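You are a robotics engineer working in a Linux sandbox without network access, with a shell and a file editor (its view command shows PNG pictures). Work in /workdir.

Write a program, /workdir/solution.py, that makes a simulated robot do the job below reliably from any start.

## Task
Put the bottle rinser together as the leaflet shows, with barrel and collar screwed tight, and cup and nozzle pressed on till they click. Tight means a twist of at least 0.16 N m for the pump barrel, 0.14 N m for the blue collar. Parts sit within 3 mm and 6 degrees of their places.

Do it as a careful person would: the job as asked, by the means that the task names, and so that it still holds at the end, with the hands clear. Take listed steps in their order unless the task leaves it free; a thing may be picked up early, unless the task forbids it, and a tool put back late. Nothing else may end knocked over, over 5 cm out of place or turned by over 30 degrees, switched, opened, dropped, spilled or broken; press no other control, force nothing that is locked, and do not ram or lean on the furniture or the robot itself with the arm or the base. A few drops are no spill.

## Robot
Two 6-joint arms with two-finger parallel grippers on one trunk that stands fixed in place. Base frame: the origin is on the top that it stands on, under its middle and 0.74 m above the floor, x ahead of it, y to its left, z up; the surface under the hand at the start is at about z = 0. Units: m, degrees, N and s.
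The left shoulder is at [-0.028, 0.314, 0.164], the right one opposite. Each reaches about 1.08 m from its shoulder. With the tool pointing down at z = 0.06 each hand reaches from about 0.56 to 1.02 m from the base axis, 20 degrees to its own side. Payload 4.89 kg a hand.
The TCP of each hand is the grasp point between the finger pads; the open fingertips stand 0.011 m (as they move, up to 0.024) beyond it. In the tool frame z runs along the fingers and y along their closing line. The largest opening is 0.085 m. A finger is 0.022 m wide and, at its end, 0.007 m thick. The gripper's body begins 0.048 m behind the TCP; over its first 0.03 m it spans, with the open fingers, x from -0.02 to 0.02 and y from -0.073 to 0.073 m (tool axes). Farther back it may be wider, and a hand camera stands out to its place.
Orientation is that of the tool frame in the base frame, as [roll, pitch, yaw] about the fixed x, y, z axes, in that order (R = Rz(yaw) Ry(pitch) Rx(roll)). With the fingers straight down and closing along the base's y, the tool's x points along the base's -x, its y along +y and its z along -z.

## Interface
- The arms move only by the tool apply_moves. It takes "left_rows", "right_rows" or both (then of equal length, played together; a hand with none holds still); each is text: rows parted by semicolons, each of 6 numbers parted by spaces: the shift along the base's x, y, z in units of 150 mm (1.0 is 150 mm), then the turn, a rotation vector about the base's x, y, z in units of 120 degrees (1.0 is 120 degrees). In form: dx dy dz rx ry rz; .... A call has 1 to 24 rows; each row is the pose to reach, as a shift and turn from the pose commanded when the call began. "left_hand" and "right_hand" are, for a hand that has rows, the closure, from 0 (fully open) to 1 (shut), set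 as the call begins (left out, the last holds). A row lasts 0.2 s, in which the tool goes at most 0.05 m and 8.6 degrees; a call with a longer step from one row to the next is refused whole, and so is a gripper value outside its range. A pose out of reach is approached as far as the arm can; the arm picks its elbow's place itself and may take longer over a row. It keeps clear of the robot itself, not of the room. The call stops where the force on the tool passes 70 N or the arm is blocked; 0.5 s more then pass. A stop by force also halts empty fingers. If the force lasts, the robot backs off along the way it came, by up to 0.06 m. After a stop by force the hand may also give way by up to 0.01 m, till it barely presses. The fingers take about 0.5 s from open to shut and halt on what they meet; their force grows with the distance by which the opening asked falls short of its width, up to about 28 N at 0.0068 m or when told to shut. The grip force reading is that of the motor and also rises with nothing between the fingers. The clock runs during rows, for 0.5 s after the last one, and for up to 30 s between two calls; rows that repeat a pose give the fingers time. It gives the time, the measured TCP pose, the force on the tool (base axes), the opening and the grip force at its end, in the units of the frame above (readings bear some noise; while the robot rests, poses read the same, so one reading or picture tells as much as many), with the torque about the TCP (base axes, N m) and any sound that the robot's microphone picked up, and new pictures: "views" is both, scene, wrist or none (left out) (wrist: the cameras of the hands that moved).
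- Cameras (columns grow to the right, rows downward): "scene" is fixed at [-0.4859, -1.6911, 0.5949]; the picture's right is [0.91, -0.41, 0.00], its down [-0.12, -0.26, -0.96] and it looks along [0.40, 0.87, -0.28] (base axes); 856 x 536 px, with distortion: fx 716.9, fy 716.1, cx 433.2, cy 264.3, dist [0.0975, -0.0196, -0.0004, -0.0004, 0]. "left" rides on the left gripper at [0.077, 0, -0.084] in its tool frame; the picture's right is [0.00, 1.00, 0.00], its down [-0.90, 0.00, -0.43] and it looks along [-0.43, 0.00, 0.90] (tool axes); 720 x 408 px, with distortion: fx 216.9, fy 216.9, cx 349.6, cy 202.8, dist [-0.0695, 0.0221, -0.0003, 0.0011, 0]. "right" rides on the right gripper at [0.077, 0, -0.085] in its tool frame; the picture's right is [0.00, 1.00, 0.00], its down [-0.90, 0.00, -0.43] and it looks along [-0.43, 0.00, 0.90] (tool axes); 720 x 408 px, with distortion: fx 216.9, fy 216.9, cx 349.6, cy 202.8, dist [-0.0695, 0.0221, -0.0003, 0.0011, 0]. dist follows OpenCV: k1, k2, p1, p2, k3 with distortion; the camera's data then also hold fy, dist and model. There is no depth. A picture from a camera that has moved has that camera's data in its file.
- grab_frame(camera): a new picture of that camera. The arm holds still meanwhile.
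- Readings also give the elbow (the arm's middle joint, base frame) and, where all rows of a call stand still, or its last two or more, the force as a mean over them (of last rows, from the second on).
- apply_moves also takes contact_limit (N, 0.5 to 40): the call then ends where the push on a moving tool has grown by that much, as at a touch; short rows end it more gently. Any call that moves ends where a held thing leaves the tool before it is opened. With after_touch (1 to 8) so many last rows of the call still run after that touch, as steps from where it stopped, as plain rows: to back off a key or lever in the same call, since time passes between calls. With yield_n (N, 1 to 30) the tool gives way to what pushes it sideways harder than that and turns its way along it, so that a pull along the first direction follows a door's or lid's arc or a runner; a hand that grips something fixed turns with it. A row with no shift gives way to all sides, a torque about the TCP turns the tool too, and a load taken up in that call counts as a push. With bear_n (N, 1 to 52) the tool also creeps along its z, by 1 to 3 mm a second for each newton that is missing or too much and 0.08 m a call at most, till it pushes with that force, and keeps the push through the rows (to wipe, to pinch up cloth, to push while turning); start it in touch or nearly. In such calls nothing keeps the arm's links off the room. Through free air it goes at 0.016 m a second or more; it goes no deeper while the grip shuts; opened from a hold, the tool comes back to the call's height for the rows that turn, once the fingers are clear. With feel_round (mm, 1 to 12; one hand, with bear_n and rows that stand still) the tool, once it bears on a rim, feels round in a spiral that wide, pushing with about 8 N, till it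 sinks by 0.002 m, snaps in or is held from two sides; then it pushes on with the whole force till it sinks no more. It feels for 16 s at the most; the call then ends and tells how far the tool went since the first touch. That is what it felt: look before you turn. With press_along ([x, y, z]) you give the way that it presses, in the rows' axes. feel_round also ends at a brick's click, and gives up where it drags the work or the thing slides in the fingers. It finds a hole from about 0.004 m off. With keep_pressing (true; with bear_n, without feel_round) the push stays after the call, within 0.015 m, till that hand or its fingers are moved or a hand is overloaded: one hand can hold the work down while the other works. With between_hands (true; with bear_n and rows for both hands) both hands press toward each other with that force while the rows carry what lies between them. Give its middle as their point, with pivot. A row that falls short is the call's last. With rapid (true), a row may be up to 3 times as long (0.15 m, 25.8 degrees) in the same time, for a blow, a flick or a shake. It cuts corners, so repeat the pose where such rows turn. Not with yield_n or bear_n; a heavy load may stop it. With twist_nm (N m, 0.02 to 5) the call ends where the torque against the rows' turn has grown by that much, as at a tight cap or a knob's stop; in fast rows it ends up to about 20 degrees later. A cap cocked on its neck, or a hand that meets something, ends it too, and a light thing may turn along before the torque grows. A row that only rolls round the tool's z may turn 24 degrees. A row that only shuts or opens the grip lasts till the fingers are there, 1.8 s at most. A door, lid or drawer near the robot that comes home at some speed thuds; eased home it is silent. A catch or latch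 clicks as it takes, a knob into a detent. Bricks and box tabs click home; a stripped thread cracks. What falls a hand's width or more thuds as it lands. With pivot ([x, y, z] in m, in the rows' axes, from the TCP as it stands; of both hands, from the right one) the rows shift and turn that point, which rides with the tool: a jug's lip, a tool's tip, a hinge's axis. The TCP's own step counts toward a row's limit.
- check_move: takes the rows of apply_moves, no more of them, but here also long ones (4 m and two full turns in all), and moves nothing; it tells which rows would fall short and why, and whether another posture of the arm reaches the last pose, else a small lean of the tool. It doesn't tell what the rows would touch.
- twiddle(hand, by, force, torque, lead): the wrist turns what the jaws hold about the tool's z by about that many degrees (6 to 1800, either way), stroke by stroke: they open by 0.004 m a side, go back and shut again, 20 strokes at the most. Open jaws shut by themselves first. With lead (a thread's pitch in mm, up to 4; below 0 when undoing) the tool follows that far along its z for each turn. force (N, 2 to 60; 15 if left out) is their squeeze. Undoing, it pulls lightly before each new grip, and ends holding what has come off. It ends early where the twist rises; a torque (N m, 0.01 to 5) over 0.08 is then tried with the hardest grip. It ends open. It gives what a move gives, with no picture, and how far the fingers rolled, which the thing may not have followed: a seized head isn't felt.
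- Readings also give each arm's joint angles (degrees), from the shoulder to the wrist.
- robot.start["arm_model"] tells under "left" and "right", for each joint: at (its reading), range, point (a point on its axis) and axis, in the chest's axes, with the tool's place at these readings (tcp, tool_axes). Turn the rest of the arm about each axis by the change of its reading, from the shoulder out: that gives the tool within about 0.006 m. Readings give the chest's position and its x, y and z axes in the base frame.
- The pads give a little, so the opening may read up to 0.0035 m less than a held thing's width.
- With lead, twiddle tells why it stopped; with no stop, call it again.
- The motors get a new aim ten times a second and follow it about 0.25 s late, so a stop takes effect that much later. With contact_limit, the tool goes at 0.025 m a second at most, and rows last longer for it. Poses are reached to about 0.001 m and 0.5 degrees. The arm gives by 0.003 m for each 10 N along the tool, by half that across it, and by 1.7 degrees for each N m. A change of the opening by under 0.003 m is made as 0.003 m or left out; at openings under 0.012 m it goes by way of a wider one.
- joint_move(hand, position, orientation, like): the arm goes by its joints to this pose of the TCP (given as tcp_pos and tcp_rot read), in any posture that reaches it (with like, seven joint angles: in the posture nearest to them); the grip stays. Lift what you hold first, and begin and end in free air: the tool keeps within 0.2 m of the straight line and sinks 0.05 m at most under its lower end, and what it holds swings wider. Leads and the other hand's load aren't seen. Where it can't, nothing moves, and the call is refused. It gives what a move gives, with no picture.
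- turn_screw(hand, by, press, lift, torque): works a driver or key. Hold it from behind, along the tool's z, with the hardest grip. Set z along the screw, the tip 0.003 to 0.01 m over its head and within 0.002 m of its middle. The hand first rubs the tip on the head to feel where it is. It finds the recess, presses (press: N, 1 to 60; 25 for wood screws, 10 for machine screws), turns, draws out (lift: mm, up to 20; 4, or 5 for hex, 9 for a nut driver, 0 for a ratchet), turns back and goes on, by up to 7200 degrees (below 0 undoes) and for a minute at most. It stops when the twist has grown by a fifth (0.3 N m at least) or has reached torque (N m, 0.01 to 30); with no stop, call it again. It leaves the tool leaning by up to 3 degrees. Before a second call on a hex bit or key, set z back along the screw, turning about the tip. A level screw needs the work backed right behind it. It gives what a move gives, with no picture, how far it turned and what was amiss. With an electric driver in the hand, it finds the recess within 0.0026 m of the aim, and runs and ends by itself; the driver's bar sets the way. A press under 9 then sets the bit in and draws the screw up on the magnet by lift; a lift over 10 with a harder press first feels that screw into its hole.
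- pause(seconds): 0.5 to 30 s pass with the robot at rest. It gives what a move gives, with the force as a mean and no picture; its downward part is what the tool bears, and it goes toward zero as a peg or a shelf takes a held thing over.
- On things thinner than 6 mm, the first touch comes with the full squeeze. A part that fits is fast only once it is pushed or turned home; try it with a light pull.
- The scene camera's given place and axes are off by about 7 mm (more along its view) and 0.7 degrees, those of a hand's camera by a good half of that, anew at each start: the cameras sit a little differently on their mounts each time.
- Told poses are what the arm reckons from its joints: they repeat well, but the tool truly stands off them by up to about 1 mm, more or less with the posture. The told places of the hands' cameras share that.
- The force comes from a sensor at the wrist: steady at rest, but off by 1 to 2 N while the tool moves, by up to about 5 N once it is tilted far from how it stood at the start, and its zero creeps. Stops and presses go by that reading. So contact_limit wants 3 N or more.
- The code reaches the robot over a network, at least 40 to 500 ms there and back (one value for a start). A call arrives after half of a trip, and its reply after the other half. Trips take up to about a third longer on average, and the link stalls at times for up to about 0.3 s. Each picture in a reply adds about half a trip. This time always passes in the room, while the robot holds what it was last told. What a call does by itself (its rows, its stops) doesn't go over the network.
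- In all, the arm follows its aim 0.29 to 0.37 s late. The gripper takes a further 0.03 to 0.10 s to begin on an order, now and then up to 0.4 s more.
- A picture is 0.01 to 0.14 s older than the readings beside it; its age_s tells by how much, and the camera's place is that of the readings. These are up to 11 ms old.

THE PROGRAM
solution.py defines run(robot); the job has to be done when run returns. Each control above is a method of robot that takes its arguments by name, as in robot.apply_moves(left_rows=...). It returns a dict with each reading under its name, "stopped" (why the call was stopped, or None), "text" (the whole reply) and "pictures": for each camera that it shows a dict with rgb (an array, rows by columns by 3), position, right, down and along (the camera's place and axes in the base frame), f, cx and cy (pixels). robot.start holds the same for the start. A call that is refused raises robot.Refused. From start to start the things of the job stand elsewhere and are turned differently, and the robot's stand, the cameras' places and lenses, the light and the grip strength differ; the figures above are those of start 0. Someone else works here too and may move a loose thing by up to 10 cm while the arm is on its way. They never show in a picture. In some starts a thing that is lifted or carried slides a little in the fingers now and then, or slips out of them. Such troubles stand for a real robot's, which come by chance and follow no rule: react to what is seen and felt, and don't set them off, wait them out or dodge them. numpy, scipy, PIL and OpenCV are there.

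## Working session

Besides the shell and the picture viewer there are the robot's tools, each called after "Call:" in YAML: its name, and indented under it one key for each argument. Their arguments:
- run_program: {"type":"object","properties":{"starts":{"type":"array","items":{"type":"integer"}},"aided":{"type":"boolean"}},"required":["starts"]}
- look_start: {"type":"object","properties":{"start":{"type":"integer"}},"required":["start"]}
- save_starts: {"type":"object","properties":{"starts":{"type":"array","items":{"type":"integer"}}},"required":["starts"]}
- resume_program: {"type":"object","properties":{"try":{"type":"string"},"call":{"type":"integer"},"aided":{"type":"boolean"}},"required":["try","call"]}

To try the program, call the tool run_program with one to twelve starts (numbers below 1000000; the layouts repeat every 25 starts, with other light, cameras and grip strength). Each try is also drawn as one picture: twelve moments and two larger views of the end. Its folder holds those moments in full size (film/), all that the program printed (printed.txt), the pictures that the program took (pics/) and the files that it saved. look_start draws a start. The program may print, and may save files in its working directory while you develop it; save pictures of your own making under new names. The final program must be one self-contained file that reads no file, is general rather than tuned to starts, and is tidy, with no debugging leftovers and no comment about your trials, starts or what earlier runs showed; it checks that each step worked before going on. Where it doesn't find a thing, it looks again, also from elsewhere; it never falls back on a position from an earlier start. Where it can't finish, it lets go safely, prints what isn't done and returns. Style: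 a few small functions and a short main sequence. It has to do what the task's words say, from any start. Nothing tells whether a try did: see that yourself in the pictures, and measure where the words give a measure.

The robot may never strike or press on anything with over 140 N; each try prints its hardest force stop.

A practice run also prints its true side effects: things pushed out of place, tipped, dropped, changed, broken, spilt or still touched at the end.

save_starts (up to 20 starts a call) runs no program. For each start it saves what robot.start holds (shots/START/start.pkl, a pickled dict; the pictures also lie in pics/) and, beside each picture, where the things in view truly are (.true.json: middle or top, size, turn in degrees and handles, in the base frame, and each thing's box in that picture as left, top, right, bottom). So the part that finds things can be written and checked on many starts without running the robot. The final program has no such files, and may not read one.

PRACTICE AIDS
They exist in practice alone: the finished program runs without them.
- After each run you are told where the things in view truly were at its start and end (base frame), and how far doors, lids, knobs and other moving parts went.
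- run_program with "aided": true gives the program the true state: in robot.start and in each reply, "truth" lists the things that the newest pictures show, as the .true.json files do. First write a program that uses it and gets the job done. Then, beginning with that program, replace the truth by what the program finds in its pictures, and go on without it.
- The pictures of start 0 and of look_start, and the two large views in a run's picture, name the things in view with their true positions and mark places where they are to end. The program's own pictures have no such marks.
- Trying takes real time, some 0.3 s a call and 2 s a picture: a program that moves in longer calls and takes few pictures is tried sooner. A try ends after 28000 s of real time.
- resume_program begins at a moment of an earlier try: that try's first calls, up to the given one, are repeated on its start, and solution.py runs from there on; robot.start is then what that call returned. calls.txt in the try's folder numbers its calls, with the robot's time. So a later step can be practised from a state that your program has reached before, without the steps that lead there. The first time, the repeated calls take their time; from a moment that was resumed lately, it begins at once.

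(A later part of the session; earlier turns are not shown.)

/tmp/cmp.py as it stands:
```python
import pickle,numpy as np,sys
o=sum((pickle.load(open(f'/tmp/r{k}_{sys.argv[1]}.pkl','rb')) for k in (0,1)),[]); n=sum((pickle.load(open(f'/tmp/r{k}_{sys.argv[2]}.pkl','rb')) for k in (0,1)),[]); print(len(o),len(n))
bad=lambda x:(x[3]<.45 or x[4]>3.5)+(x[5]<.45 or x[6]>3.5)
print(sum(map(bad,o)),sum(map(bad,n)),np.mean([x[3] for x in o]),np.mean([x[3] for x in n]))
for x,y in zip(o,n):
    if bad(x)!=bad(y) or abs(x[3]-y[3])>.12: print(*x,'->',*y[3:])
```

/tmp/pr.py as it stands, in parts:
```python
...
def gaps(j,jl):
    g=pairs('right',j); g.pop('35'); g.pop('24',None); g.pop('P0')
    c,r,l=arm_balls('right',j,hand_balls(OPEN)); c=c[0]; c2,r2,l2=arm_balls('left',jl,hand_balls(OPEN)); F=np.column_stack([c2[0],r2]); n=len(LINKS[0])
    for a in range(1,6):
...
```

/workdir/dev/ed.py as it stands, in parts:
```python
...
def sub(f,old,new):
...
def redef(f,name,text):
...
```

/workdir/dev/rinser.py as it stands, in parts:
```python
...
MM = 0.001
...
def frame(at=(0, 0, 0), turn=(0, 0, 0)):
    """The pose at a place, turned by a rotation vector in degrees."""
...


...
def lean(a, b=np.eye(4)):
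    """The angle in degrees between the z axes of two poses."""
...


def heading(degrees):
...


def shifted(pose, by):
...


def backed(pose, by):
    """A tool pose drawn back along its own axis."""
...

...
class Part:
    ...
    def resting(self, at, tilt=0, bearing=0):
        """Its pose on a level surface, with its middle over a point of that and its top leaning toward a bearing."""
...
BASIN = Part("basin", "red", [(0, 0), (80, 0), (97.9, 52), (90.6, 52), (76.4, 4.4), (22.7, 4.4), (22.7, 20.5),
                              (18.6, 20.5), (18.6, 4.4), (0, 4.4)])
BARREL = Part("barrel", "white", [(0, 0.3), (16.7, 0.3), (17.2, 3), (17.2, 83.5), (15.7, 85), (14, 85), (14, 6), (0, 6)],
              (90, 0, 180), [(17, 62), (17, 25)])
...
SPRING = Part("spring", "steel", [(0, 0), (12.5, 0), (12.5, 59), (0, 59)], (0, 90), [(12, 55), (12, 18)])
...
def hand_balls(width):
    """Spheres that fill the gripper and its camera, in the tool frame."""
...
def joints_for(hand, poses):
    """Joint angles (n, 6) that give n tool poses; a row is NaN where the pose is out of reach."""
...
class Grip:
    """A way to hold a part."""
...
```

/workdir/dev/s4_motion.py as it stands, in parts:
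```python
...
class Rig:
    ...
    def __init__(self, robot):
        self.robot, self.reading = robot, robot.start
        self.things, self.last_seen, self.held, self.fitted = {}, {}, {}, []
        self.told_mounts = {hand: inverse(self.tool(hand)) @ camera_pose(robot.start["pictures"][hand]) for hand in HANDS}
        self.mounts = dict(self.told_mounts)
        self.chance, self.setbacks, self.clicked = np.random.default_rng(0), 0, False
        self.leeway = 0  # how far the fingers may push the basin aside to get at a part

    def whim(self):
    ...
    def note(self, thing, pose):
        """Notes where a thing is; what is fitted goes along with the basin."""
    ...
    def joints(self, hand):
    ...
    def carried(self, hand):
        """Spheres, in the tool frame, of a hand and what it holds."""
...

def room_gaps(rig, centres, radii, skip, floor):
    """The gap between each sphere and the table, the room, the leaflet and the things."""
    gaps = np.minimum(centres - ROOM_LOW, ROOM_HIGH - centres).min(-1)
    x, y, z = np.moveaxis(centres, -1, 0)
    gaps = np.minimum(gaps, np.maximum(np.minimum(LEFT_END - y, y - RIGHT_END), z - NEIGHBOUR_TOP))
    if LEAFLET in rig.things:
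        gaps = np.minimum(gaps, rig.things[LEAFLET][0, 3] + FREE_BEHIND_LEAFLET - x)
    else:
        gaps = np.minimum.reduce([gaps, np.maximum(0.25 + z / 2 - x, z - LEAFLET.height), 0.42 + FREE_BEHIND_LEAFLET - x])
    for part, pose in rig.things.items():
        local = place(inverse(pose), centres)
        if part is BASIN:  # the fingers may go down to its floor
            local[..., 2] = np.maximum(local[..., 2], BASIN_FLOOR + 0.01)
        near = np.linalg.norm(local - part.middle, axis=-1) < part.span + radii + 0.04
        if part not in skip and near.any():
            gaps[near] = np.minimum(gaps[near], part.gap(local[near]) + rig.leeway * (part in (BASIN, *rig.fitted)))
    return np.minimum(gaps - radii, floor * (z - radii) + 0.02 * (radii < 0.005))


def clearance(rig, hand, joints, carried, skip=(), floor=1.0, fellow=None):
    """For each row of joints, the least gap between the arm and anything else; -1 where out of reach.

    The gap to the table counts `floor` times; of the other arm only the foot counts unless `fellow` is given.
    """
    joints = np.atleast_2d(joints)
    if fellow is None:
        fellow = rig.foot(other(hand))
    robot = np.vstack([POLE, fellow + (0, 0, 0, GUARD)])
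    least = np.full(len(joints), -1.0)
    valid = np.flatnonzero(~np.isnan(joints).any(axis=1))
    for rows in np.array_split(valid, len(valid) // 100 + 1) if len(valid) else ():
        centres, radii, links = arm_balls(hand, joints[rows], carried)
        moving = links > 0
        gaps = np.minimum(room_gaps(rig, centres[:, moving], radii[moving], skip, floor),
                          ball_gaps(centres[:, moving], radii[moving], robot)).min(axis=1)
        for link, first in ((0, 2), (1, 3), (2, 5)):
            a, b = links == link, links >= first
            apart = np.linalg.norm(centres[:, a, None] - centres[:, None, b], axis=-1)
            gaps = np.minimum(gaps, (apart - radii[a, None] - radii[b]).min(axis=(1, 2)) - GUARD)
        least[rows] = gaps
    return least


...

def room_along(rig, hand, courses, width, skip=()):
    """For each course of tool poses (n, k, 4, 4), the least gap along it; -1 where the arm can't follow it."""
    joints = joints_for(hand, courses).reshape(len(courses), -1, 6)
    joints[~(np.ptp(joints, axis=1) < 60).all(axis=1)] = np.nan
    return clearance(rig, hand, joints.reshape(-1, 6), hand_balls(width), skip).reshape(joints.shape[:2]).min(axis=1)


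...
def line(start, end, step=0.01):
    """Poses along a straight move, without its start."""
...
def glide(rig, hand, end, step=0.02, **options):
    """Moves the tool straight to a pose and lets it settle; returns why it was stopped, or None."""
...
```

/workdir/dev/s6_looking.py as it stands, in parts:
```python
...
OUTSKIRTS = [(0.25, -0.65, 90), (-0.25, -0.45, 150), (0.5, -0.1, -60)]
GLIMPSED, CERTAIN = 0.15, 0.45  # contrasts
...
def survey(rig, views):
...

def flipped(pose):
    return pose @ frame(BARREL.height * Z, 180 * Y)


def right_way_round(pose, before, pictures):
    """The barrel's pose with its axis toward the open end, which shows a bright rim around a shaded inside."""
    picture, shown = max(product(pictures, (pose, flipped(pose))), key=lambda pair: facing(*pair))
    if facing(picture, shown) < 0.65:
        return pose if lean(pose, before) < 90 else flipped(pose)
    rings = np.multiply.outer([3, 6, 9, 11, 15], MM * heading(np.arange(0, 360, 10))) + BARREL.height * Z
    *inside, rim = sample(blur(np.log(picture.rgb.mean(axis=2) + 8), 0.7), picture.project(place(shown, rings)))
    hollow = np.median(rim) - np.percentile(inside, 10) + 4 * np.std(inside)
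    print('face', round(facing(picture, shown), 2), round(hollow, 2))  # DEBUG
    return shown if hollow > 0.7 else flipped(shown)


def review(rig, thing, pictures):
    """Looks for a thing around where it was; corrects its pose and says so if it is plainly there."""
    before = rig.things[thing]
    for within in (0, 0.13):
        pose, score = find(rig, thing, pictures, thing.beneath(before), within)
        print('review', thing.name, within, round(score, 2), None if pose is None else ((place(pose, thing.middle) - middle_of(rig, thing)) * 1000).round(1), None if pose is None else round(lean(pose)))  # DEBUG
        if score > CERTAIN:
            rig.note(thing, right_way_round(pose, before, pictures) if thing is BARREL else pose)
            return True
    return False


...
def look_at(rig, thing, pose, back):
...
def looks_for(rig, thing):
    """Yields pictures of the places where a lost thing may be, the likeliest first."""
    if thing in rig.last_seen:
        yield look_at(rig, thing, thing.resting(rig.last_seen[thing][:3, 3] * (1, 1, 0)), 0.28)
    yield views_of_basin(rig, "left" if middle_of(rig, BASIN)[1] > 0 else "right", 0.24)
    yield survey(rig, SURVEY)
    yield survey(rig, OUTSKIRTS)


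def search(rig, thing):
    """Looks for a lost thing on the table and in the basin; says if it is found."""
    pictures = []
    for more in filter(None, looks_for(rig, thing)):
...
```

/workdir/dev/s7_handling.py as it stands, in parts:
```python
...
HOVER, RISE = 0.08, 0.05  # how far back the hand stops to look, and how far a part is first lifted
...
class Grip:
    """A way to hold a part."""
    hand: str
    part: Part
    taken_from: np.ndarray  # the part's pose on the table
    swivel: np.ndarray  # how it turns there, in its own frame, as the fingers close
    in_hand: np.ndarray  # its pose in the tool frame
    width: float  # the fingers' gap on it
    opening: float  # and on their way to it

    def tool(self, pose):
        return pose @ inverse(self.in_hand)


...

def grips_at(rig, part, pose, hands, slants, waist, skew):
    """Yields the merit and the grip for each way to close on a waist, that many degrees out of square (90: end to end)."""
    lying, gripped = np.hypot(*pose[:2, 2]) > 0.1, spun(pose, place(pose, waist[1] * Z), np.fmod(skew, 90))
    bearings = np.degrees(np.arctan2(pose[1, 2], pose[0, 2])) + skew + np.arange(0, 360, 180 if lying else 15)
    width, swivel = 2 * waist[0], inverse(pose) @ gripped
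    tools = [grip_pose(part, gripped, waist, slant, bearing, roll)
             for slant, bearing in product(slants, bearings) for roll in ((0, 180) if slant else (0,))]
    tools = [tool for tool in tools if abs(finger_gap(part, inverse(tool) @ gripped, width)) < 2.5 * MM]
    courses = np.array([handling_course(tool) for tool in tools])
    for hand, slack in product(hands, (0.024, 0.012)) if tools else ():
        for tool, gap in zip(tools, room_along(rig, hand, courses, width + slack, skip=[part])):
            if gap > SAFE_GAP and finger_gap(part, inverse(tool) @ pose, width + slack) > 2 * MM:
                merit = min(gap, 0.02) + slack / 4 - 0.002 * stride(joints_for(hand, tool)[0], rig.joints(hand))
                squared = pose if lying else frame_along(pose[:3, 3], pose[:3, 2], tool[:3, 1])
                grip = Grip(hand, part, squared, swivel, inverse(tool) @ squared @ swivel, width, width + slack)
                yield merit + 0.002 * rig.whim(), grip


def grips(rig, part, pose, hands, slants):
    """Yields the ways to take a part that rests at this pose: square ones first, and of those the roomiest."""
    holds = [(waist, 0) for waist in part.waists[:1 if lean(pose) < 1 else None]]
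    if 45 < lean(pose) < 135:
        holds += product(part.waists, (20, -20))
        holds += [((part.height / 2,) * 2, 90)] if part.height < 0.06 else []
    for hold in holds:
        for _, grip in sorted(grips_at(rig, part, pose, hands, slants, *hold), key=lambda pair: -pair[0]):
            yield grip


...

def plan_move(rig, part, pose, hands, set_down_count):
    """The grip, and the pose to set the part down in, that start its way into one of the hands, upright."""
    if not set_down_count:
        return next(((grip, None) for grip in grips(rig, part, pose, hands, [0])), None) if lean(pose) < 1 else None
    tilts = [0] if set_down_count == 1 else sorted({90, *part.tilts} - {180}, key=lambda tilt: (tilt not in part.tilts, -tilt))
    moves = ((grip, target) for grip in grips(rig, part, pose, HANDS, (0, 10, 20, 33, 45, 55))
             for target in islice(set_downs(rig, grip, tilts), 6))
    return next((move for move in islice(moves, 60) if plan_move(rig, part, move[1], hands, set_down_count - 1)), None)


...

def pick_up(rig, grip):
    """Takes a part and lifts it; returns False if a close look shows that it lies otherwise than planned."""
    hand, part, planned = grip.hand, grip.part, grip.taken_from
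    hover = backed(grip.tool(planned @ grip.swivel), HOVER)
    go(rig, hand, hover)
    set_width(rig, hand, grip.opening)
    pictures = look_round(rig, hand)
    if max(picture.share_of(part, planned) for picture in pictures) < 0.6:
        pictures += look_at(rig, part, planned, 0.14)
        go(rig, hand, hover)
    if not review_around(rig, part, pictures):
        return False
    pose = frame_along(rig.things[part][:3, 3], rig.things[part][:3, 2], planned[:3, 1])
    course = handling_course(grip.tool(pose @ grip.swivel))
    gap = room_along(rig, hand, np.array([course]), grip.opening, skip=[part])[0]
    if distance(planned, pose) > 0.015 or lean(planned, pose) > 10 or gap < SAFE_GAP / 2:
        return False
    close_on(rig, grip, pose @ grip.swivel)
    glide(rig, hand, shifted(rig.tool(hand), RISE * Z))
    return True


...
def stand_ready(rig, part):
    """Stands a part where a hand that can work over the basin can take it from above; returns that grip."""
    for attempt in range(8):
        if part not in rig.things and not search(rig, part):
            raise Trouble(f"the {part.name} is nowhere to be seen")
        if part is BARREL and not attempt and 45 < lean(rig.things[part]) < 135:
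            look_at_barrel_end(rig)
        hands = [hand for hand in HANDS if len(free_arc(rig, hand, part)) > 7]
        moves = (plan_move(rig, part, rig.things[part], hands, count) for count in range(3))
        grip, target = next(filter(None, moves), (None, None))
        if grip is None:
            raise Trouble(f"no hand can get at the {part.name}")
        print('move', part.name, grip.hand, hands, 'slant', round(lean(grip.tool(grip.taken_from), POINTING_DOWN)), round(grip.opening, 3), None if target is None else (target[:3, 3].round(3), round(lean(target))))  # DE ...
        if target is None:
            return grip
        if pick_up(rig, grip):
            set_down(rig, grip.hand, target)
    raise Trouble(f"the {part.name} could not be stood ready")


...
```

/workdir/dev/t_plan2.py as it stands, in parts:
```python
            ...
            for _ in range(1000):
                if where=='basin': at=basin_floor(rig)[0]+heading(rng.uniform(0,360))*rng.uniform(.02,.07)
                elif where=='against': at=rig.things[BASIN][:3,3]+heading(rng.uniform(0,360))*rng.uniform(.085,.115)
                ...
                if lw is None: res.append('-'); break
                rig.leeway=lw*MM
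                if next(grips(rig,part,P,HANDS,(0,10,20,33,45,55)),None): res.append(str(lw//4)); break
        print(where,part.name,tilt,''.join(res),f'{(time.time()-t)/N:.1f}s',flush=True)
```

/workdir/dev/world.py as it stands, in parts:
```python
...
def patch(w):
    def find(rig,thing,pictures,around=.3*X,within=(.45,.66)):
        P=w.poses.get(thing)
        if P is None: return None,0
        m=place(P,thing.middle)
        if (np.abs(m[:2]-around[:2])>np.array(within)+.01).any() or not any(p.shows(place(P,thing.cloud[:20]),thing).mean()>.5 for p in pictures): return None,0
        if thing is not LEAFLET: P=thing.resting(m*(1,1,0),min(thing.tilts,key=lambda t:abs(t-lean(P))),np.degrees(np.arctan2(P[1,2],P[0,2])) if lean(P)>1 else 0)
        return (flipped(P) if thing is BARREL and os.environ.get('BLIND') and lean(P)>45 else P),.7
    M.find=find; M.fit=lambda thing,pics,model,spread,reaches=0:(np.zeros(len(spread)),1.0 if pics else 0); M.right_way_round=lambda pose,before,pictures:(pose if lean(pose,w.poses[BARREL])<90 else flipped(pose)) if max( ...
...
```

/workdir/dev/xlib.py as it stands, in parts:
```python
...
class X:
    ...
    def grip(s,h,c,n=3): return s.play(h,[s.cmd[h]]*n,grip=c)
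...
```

```bash
cd /workdir/dev; export OMP_NUM_THREADS=1; python - <<'E'
from ed import *
sub('s4_motion.py','''        self.leeway = 0  # how far the fingers may push the basin aside to get at a part
''','')
sub('s4_motion.py','''def room_gaps(rig, centres, radii, skip, floor):''','''def room_gaps(rig, centres, radii, skip, floor, leeway):''')
sub('s4_motion.py','''+ rig.leeway * (part in''','''+ leeway * (part in''')
sub('s4_motion.py','''def clearance(rig, hand, joints, carried, skip=(), floor=1.0, fellow=None):
    """For each row of joints, the least gap between the arm and anything else; -1 where out of reach.

    The gap to the table counts `floor` times; of the other arm only the foot counts unless `fellow` is given.
    """''','''def clearance(rig, hand, joints, carried, skip=(), floor=1.0, leeway=0.0, fellow=None):
    """For each row of joints, the least gap between the arm and anything else; -1 where out of reach.

    The gap to the table counts `floor` times, and `leeway` is added to that to the basin, which can slide aside.
    Of the other arm only the foot counts unless `fellow` is given.
    """''')
sub('s4_motion.py','radii[moving], skip, floor),','radii[moving], skip, floor, leeway),')
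sub('s4_motion.py','def room_along(rig, hand, courses, width, skip=()):','def room_along(rig, hand, courses, width, skip, leeway=0.0):')
sub('s4_motion.py','''    return clearance(rig, hand, joints.reshape(-1, 6), hand_balls(width), skip).reshape(joints.shape[:2]).min(axis=1)
''','''    gaps = clearance(rig, hand, joints.reshape(-1, 6), hand_balls(width), skip, leeway=leeway)
    return gaps.reshape(joints.shape[:2]).min(axis=1)
''')
sub('s7_handling.py','''    opening: float  # and on their way to it
''','''    opening: float  # and on their way to it
    leeway: float = 0.0  # how far they may push the basin aside
''')
sub('s7_handling.py','def grips_at(rig, part, pose, hands, slants, waist, skew):','def grips_at(rig, part, pose, hands, slants, leeway, waist, skew):')
sub('s7_handling.py','courses, width + slack, skip=[part])):','courses, width + slack, [part], leeway)):')
sub('s7_handling.py','squared @ swivel, width, width + slack)','squared @ swivel, width, width + slack, leeway)')
sub('s7_handling.py','def grips(rig, part, pose, hands, slants):','def grips(rig, part, pose, hands, slants, leeway):')
sub('s7_handling.py','grips_at(rig, part, pose, hands, slants, *hold)','grips_at(rig, part, pose, hands, slants, leeway, *hold)')
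sub('s7_handling.py','def plan_move(rig, part, pose, hands, set_down_count):','def plan_move(rig, part, pose, hands, set_down_count, leeway=0.0):')
sub('s7_handling.py','grips(rig, part, pose, hands, [0]))','grips(rig, part, pose, hands, [0], leeway))')
sub('s7_handling.py','(0, 10, 20, 33, 45, 55))','(0, 10, 20, 33, 45, 55), leeway)')
sub('s7_handling.py','np.array([course]), grip.opening, skip=[part])[0]','np.array([course]), grip.opening, [part], grip.leeway)[0]')
sub('s7_handling.py','''        moves = (plan_move(rig, part, rig.things[part], hands, count) for count in range(3))
''','''        moves = (plan_move(rig, part, rig.things[part], hands, count, leeway)
                 for leeway in (0, 0.004, 0.008, 0.012) for count in range(3))
''')
sub('s7_handling.py',"round(grip.opening, 3), None if","round(grip.opening, 3), grip.leeway, None if")
sub('s7_handling.py','''    glide(rig, hand, shifted(rig.tool(hand), RISE * Z))
    return True
''','''    lift_off(rig, hand)
    return True
''')
sub('s7_handling.py','''def pick_up(''','''def lift_off(rig, hand):
    """Lifts the held part straight up or, where there is more room for that, back the way the hand came."""
    def room(end):
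        return clearance(rig, hand, joints_for(hand, line(tool, end)[1:]), rig.carried(hand)).min()

    tool = rig.tool(hand)
    ends = [shifted(tool, RISE * Z), backed(tool, HOVER)]
    glide(rig, hand, ends[0] if room(ends[0]) > -2 * MM else max(ends, key=room))


def pick_up(''')
redef('s6_looking.py','flipped','''
def flipped(part, pose):
    return pose @ frame(part.height * Z, 180 * Y)
''')
s=open('s6_looking.py').read().replace('flipped(pose)','flipped(BARREL, pose)').replace('flipped(shown)','flipped(BARREL, shown)'); open('s6_looking.py','w').write(s)
sub('s6_looking.py','''        if score > CERTAIN:
            rig.note(''','''        if score > CERTAIN:
            if thing is SPRING and lean(pose, before) > 135:  # its ends are alike
                pose = flipped(SPRING, pose)
            rig.note(''')
sub('s6_looking.py','''    yield survey(rig, OUTSKIRTS)


def search''','''    yield survey(rig, OUTSKIRTS)
    for side in heading(np.arange(0, 360, 90)):
        yield look_at(rig, thing, thing.resting(rig.things[BASIN][:3, 3] + (0.085 + thing.radius) * side), 0.2)


def search''')
s=open('world.py').read().replace('flipped(P)','flipped(BARREL,P)').replace('flipped(pose)','flipped(BARREL,pose)'); open('world.py','w').write(s)
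E
./build.sh; sed -i "s/rig.leeway=lw\*MM/pass/; s/(0,10,20,33,45,55))/(0,10,20,33,45,55),lw*MM)/; s/basin_floor(rig)\[0\]/rig.surface(rig.things[BASIN][:3,3])/" t_plan2.py t_plan.py; (timeout 570 python world.py q 0 2 3 6 7 11 17 18 19 21 22 23 24 > /tmp/l0 & timeout 570 python world.py q 1 4 5 8 9 10 12 13 14 15 16 20 > /tmp/l1; wait); cat /tmp/l0 /tmp/l1
```

```text
0 sim 873.5 calls 399 pics 69 cpu 23 moves 19
2 sim 635.1 calls 289 pics 56 cpu 5 moves 16
3 sim 718.7 calls 317 pics 61 cpu 7 moves 17
6 sim 728.6 calls 322 pics 61 cpu 6 moves 17
7 sim 696.6 calls 316 pics 61 cpu 7 moves 17
11 sim 703.1 calls 319 pics 61 cpu 6 moves 17
17 sim 734.5 calls 333 pics 65 cpu 9 moves 18
18 sim 688.5 calls 313 pics 61 cpu 5 moves 17
19 sim 656.4 calls 294 pics 57 cpu 5 moves 16
21 sim 675.6 calls 300 pics 57 cpu 5 moves 16
22 sim 694.3 calls 315 pics 61 cpu 7 moves 17
23 sim 690.1 calls 303 pics 57 cpu 7 moves 16
24 sim 700.2 calls 316 pics 61 cpu 5 moves 17
1 sim 679.1 calls 311 pics 61 cpu 6 moves 17
4 sim 677.1 calls 309 pics 61 cpu 5 moves 17
5 sim 646.2 calls 294 pics 57 cpu 4 moves 16
8 sim 682.5 calls 311 pics 61 cpu 7 moves 17
9 sim 682.9 calls 311 pics 61 cpu 8 moves 17
10 sim 691.5 calls 303 pics 57 cpu 6 moves 16
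12 sim 640.2 calls 292 pics 57 cpu 5 moves 16
13 sim 642.7 calls 293 pics 57 cpu 5 moves 16
14 sim 655.5 calls 295 pics 57 cpu 5 moves 16
15 sim 681.4 calls 310 pics 61 cpu 6 moves 17
16 sim 632.6 calls 292 pics 57 cpu 4 moves 16
20 sim 652.0 calls 294 pics 57 cpu 5 moves 16
```

```bash
cd /workdir; cp dev/wrapper.py solution.py
```

```text
(no output)
```

Call:
run_program:
  starts: [80,81,82,83,84,85,86,87,88,89,90,91]
  aided: true

```text
start 80: the program ran to its end; ended at 800 s after 306 calls; force stops 0; side effects: none; picture: runs/021_start80/film.png
truly, at the start (base frame, m): rinser basin middle [0.24, 0.047, 0.026], turned 38.0 degrees; valve ball middle [0.467, 0.23, 0.008], turned -7.0 degrees; pump spring middle [0.409, 0.324, 0.03], turned -160.0 degrees; pump plunger middle [0.537, 0.217, 0.041], turned 78.0 degrees; pump barrel middle [0.395, 0.388, 0.017], turned -49.0 degrees; blue collar middle [0.451, -0.051, 0.01], turned 85.0 degrees; neck cup middle [0.311, -0.141, 0.018], turned -165.0 degrees; spray nozzle middle [0.473, 0.057, 0.008], turned -86.0 degrees; leaflet middle [0.652, -0.096, 0.133], turned -96.0 degrees; little dish middle [0.31, 0.32, 0.004], turned -90.0 degrees
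truly, at the end (base frame, m): rinser basin middle [0.177, 0.007, 0.026], turned 45.0 degrees; pump plunger middle [0.176, 0.006, 0.112], turned 41.0 degrees; pump barrel middle [0.177, 0.007, 0.048], turned -86.0 degrees; blue collar middle [0.177, 0.007, 0.086], turned -175.0 degrees; neck cup middle [0.176, 0.006, 0.144], turned -160.0 degrees; spray nozzle middle [0.176, 0.006, 0.166], turned -97.0 degrees

start 81: the program ran to its end; ended at 1048 s after 362 calls; force stops 0; side effects: none; picture: runs/021_start81/film.png
truly, at the start (base frame, m): rinser basin middle [0.574, 0.033, 0.026], turned 75.0 degrees; valve ball middle [0.428, 0.028, 0.008], turned 33.0 degrees; pump spring middle [0.188, 0.251, 0.03], turned 159.0 degrees; pump plunger middle [0.34, 0.311, 0.041], turned 117.0 degrees; pump barrel middle [0.142, 0.155, 0.017], turned 51.0 degrees; blue collar middle [0.128, -0.167, 0.01], turned 63.0 degrees; neck cup middle [0.377, -0.205, 0.018], turned -138.0 degrees; spray nozzle middle [0.271, -0.381, 0.008], turned -155.0 degrees; leaflet middle [0.595, -0.358, 0.133], turned -86.0 degrees; little dish middle [0.31, 0.22, 0.004], turned -90.0 degrees
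truly, at the end (base frame, m): rinser basin middle [0.578, 0.032, 0.026], turned 73.0 degrees; pump plunger middle [0.578, 0.032, 0.112], turned 80.0 degrees; pump barrel middle [0.578, 0.032, 0.048], turned 63.0 degrees; blue collar middle [0.578, 0.032, 0.086], turned -86.0 degrees; neck cup middle [0.578, 0.032, 0.144], turned -121.0 degrees; spray nozzle middle [0.577, 0.032, 0.168], turned -130.0 degrees

start 82: the program ran to its end; ended at 785 s after 322 calls; force stops 0; side effects: none; picture: runs/021_start82/film.png
truly, at the start (base frame, m): rinser basin middle [0.328, 0.14, 0.026], turned 176.0 degrees; valve ball middle [0.378, 0.294, 0.008], turned 128.0 degrees; pump spring middle [0.504, 0.28, 0.03], turned -85.0 degrees; pump plunger middle [0.219, 0.501, 0.041], turned -2.0 degrees; pump barrel middle [0.436, 0.432, 0.017], turned -46.0 degrees; blue collar middle [0.45, -0.063, 0.01], turned 82.0 degrees; neck cup middle [0.396, -0.247, 0.018], turned 158.0 degrees; spray nozzle middle [0.184, -0.12, 0.008], turned -84.0 degrees; leaflet middle [0.652, -0.079, 0.133], turned -92.0 degrees; little dish middle [0.31, 0.42, 0.004], turned -90.0 degrees
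truly, at the end (base frame, m): rinser basin middle [0.331, 0.139, 0.026], turned 178.0 degrees; pump barrel middle [0.331, 0.139, 0.048], turned 130.0 degrees; blue collar middle [0.331, 0.139, 0.086], turned -164.0 degrees; neck cup middle [0.331, 0.138, 0.144], turned 176.0 degrees; spray nozzle middle [0.331, 0.138, 0.166], turned -15.0 degrees; little dish middle [0.31, 0.42, 0.004], turned -90.0 degrees

start 83: the program ran to its end; ended at 937 s after 366 calls; force stops 0; side effects: none; picture: runs/021_start83/film.png
truly, at the start (base frame, m): rinser basin middle [0.385, -0.115, 0.026], turned -93.0 degrees; valve ball middle [0.374, 0.027, 0.008], turned -94.0 degrees; pump spring middle [0.279, 0.051, 0.03], turned -156.0 degrees; pump plunger middle [0.249, -0.08, 0.041], turned 7.0 degrees; pump barrel middle [0.269, -0.298, 0.017], turned 177.0 degrees; blue collar middle [0.384, -0.368, 0.01], turned 142.0 degrees; neck cup middle [0.311, -0.544, 0.018], turned -125.0 degrees; spray nozzle middle [0.392, -0.293, 0.008], turned 21.0 degrees; leaflet middle [0.594, -0.453, 0.133], turned -92.0 degrees; little dish middle [0.31, 0.12, 0.004], turned -90.0 degrees
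truly, at the end (base frame, m): rinser basin middle [0.38, -0.19, 0.026], turned -91.0 degrees; valve ball middle [0.381, -0.19, 0.019], turned -119.0 degrees; pump spring middle [0.38, -0.19, 0.041], turned 168.0 degrees; pump plunger middle [0.38, -0.19, 0.112], turned -14.0 degrees; pump barrel middle [0.38, -0.19, 0.048], turned -153.0 degrees; blue collar middle [0.38, -0.19, 0.086], turned -79.0 degrees; neck cup middle [0.38, -0.19, 0.144], turned -48.0 degrees; spray nozzle middle [0.38, -0.19, 0.166], turned -150.0 degrees; leaflet middle [0.594, -0.453, 0.133], turned -92.0 degrees

start 84: the program ran to its end; ended at 952 s after 362 calls; force stops 0; side effects: none; picture: runs/021_start84/film.png
truly, at the start (base frame, m): rinser basin middle [0.219, -0.2, 0.026], turned 0.0 degrees; valve ball middle [0.505, -0.043, 0.008], turned -163.0 degrees; pump spring middle [0.344, -0.044, 0.03], turned 66.0 degrees; pump plunger middle [0.311, 0.008, 0.041], turned -130.0 degrees; pump barrel middle [0.455, 0.019, 0.017], turned 101.0 degrees; blue collar middle [0.353, -0.515, 0.01], turned -20.0 degrees; neck cup middle [0.361, -0.402, 0.018], turned -32.0 degrees; spray nozzle middle [0.356, -0.172, 0.008], turned -120.0 degrees; little dish middle [0.31, 0.12, 0.004], turned -90.0 degrees; leaflet middle [0.657, -0.231, 0.133], turned -94.0 degrees
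truly, at the end (base frame, m): rinser basin middle [0.221, -0.2, 0.026], turned 1.0 degrees; pump spring middle [0.22, -0.199, 0.041], turned 64.0 degrees; pump plunger middle [0.221, -0.2, 0.112], turned -147.0 degrees; pump barrel middle [0.221, -0.2, 0.048], turned 34.0 degrees; blue collar middle [0.221, -0.2, 0.086], turned 128.0 degrees; neck cup middle [0.221, -0.2, 0.144], turned 24.0 degrees; spray nozzle middle [0.221, -0.2, 0.166], turned -55.0 degrees

start 85: the program ran to its end; ended at 863 s after 330 calls; force stops 0; side effects: none; picture: runs/021_start85/film.png
truly, at the start (base frame, m): rinser basin middle [0.268, 0.133, 0.026], turned -27.0 degrees; valve ball middle [0.485, 0.274, 0.008], turned -108.0 degrees; pump spring middle [0.547, 0.328, 0.03], turned 113.0 degrees; pump plunger middle [0.315, 0.485, 0.041], turned 146.0 degrees; pump barrel middle [0.376, 0.337, 0.017], turned 109.0 degrees; blue collar middle [0.161, -0.044, 0.01], turned 67.0 degrees; neck cup middle [0.296, -0.199, 0.018], turned 56.0 degrees; spray nozzle middle [0.231, -0.088, 0.008], turned -100.0 degrees; leaflet middle [0.598, -0.093, 0.133], turned -93.0 degrees; little dish middle [0.26, 0.37, 0.004], turned -90.0 degrees
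truly, at the end (base frame, m): rinser basin middle [0.269, 0.132, 0.026], turned -24.0 degrees; pump barrel middle [0.269, 0.132, 0.048], turned -139.0 degrees; blue collar middle [0.269, 0.132, 0.086], turned -25.0 degrees; neck cup middle [0.269, 0.132, 0.144], turned 82.0 degrees; spray nozzle middle [0.269, 0.132, 0.166], turned 81.0 degrees; little dish middle [0.26, 0.37, 0.004], turned -90.0 degrees

start 86: the program ran to its end; ended at 816 s after 351 calls; force stops 0; side effects: none; picture: runs/021_start86/film.png
truly, at the start (base frame, m): rinser basin middle [0.332, -0.159, 0.026], turned 178.0 degrees; valve ball middle [0.136, -0.133, 0.008], turned 138.0 degrees; pump spring middle [0.271, -0.014, 0.03], turned -54.0 degrees; pump plunger middle [0.236, 0.095, 0.041], turned 93.0 degrees; pump barrel middle [0.518, 0.042, 0.017], turned -146.0 degrees; blue collar middle [0.395, -0.312, 0.01], turned 147.0 degrees; neck cup middle [0.384, -0.506, 0.018], turned -101.0 degrees; spray nozzle middle [0.152, -0.335, 0.008], turned -55.0 degrees; leaflet middle [0.631, -0.434, 0.133], turned -100.0 degrees; little dish middle [0.31, 0.12, 0.004], turned -90.0 degrees
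truly, at the end (base frame, m): rinser basin middle [0.334, -0.16, 0.026], turned -179.0 degrees; valve ball middle [0.334, -0.159, 0.019], turned 114.0 degrees; pump spring middle [0.333, -0.16, 0.041], turned -73.0 degrees; pump plunger middle [0.334, -0.16, 0.112], turned 74.0 degrees; blue collar middle [0.334, -0.16, 0.086], turned 86.0 degrees; neck cup middle [0.334, -0.16, 0.144], turned -41.0 degrees; spray nozzle middle [0.334, -0.16, 0.167], turned -133.0 degrees; little dish middle [0.31, 0.12, 0.004], turned -90.0 degrees

start 87: the program ran to its end; ended at 779 s after 317 calls; force stops 0; side effects: none; picture: runs/021_start87/film.png
truly, at the start (base frame, m): rinser basin middle [0.225, -0.133, 0.026], turned 59.0 degrees; valve ball middle [0.448, 0.062, 0.008], turned 36.0 degrees; pump spring middle [0.216, 0.116, 0.03], turned 45.0 degrees; pump plunger middle [0.205, 0.197, 0.041], turned -128.0 degrees; pump barrel middle [0.47, -0.001, 0.017], turned 126.0 degrees; blue collar middle [0.336, -0.492, 0.01], turned 40.0 degrees; neck cup middle [0.331, -0.353, 0.018], turned -127.0 degrees; spray nozzle middle [0.421, -0.272, 0.008], turned 49.0 degrees; leaflet middle [0.61, -0.46, 0.133], turned -89.0 degrees; little dish middle [0.31, 0.12, 0.004], turned -90.0 degrees
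truly, at the end (base frame, m): rinser basin middle [0.226, -0.13, 0.026], turned 64.0 degrees; pump spring middle [0.227, -0.131, 0.041], turned 22.0 degrees; pump plunger middle [0.226, -0.131, 0.112], turned -152.0 degrees; pump barrel middle [0.226, -0.13, 0.048], turned -103.0 degrees; blue collar middle [0.226, -0.13, 0.086], turned -160.0 degrees; neck cup middle [0.226, -0.131, 0.144], turned -79.0 degrees; spray nozzle middle [0.226, -0.13, 0.166], turned 57.0 degrees; little dish middle [0.31, 0.12, 0.004], turned -90.0 degrees

start 88: the program ran to its end; ended at 788 s after 318 calls; force stops 0; side effects: none; picture: runs/021_start88/film.png
truly, at the start (base frame, m): rinser basin middle [0.301, 0.092, 0.026], turned -163.0 degrees; valve ball middle [0.438, 0.383, 0.008], turned -11.0 degrees; pump spring middle [0.557, 0.273, 0.03], turned 99.0 degrees; pump plunger middle [0.504, 0.223, 0.041], turned 114.0 degrees; pump barrel middle [0.543, 0.344, 0.017], turned 98.0 degrees; blue collar middle [0.366, -0.085, 0.01], turned 45.0 degrees; neck cup middle [0.31, -0.305, 0.018], turned 154.0 degrees; spray nozzle middle [0.278, -0.198, 0.008], turned 176.0 degrees; leaflet middle [0.598, -0.065, 0.133], turned -101.0 degrees
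truly, at the end (base frame, m): rinser basin middle [0.304, 0.09, 0.026], turned -161.0 degrees; pump plunger middle [0.304, 0.09, 0.112], turned 92.0 degrees; pump barrel middle [0.304, 0.09, 0.048], turned 131.0 degrees; blue collar middle [0.304, 0.09, 0.086], turned 167.0 degrees; neck cup middle [0.304, 0.09, 0.144], turned -177.0 degrees; spray nozzle middle [0.304, 0.09, 0.166], turned -21.0 degrees; little dish middle [0.31, 0.32, 0.004], turned -90.0 degrees; leaflet middle [0.598, -0.065, 0.133], turned -101.0 degrees

start 89: the program ran to its end; ended at 841 s after 319 calls; force stops 0; side effects: none; picture: runs/021_start89/film.png
truly, at the start (base frame, m): rinser basin middle [0.212, 0.05, 0.026], turned -165.0 degrees; valve ball middle [0.362, 0.003, 0.008], turned -141.0 degrees; pump spring middle [0.412, 0.372, 0.03], turned 104.0 degrees; pump plunger middle [0.591, 0.105, 0.041], turned 106.0 degrees; pump barrel middle [0.555, 0.221, 0.017], turned 165.0 degrees; blue collar middle [0.339, -0.185, 0.01], turned -6.0 degrees; neck cup middle [0.221, -0.298, 0.018], turned -48.0 degrees; spray nozzle middle [0.416, -0.155, 0.008], turned -71.0 degrees; leaflet middle [0.628, -0.332, 0.133], turned -92.0 degrees; little dish middle [0.31, 0.22, 0.004], turned -90.0 degrees
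truly, at the end (base frame, m): rinser basin middle [0.212, 0.051, 0.026], turned -162.0 degrees; pump plunger middle [0.213, 0.052, 0.112], turned 136.0 degrees; pump barrel middle [0.212, 0.051, 0.048], turned 169.0 degrees; blue collar middle [0.212, 0.051, 0.086], turned 98.0 degrees; neck cup middle [0.213, 0.052, 0.144], turned -21.0 degrees; spray nozzle middle [0.213, 0.052, 0.166], turned -119.0 degrees; little dish middle [0.31, 0.22, 0.004], turned -90.0 degrees

start 90: the program ran to its end; ended at 1054 s after 416 calls; force stops 0; side effects: none; picture: runs/021_start90/film.png
truly, at the start (base frame, m): rinser basin middle [0.366, -0.174, 0.026], turned -178.0 degrees; valve ball middle [0.41, 0.052, 0.008], turned -41.0 degrees; pump spring middle [0.236, -0.066, 0.03], turned 93.0 degrees; pump plunger middle [0.354, 0.032, 0.041], turned -82.0 degrees; pump barrel middle [0.514, 0.025, 0.017], turned 90.0 degrees; blue collar middle [0.346, -0.326, 0.01], turned -46.0 degrees; neck cup middle [0.479, -0.417, 0.018], turned 28.0 degrees; spray nozzle middle [0.26, -0.377, 0.008], turned -125.0 degrees; leaflet middle [0.648, -0.314, 0.133], turned -96.0 degrees
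truly, at the end (base frame, m): rinser basin middle [0.369, -0.172, 0.026], turned -171.0 degrees; valve ball middle [0.37, -0.171, 0.019], turned -60.0 degrees; pump spring middle [0.37, -0.172, 0.041], turned 70.0 degrees; pump plunger middle [0.37, -0.173, 0.112], turned -101.0 degrees; pump barrel middle [0.369, -0.172, 0.048], turned 6.0 degrees; blue collar middle [0.369, -0.172, 0.086], turned 95.0 degrees; neck cup middle [0.37, -0.173, 0.144], turned 64.0 degrees; spray nozzle middle [0.37, -0.173, 0.166], turned 138.0 degrees; leaflet middle [0.648, -0.314, 0.133], turned -96.0 degrees

start 91: the program ran to its end; ended at 952 s after 408 calls; force stops 0; side effects: none; picture: runs/021_start91/film.png
truly, at the start (base frame, m): rinser basin middle [0.39, -0.068, 0.026], turned -2.0 degrees; valve ball middle [0.275, 0.071, 0.008], turned 113.0 degrees; pump spring middle [0.16, -0.015, 0.03], turned -99.0 degrees; pump plunger middle [0.545, 0.07, 0.041], turned -155.0 degrees; pump barrel middle [0.545, 0.248, 0.017], turned 112.0 degrees; blue collar middle [0.316, -0.321, 0.01], turned -60.0 degrees; neck cup middle [0.419, -0.249, 0.018], turned 6.0 degrees; spray nozzle middle [0.236, -0.444, 0.008], turned -11.0 degrees; leaflet middle [0.617, -0.344, 0.133], turned -92.0 degrees; little dish middle [0.31, 0.12, 0.004], turned -90.0 degrees
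truly, at the end (base frame, m): rinser basin middle [0.395, -0.068, 0.026], turned 0.0 degrees; valve ball middle [0.396, -0.066, 0.019], turned 94.0 degrees; pump spring middle [0.395, -0.067, 0.041], turned 89.0 degrees; pump plunger middle [0.395, -0.068, 0.112], turned -156.0 degrees; pump barrel middle [0.395, -0.068, 0.048], turned -139.0 degrees; blue collar middle [0.395, -0.068, 0.086], turned -99.0 degrees; neck cup middle [0.395, -0.068, 0.144], turned 25.0 degrees; spray nozzle middle [0.395, -0.068, 0.166], turned -64.0 degrees; little dish middle [0.31, 0.12, 0.004], turned -90.0 degrees; leaflet middle [0.617, -0.344, 0.133], turned -92.0 degrees
```

```bash
cd /workdir; ls runs | tail -15; wc -l dev/s[0-9]_*.py
```

```text
019_start78
019_start79
020_start1
021_start80
021_start81
021_start82
021_start83
021_start84
021_start85
021_start86
021_start87
021_start88
021_start89
021_start90
021_start91
   90 dev/s1_geometry.py
  150 dev/s2_things.py
   90 dev/s3_robot.py
  288 dev/s4_motion.py
  283 dev/s5_pictures.py
  214 dev/s6_looking.py
  261 dev/s7_handling.py
  229 dev/s8_job.py
 1605 total
```

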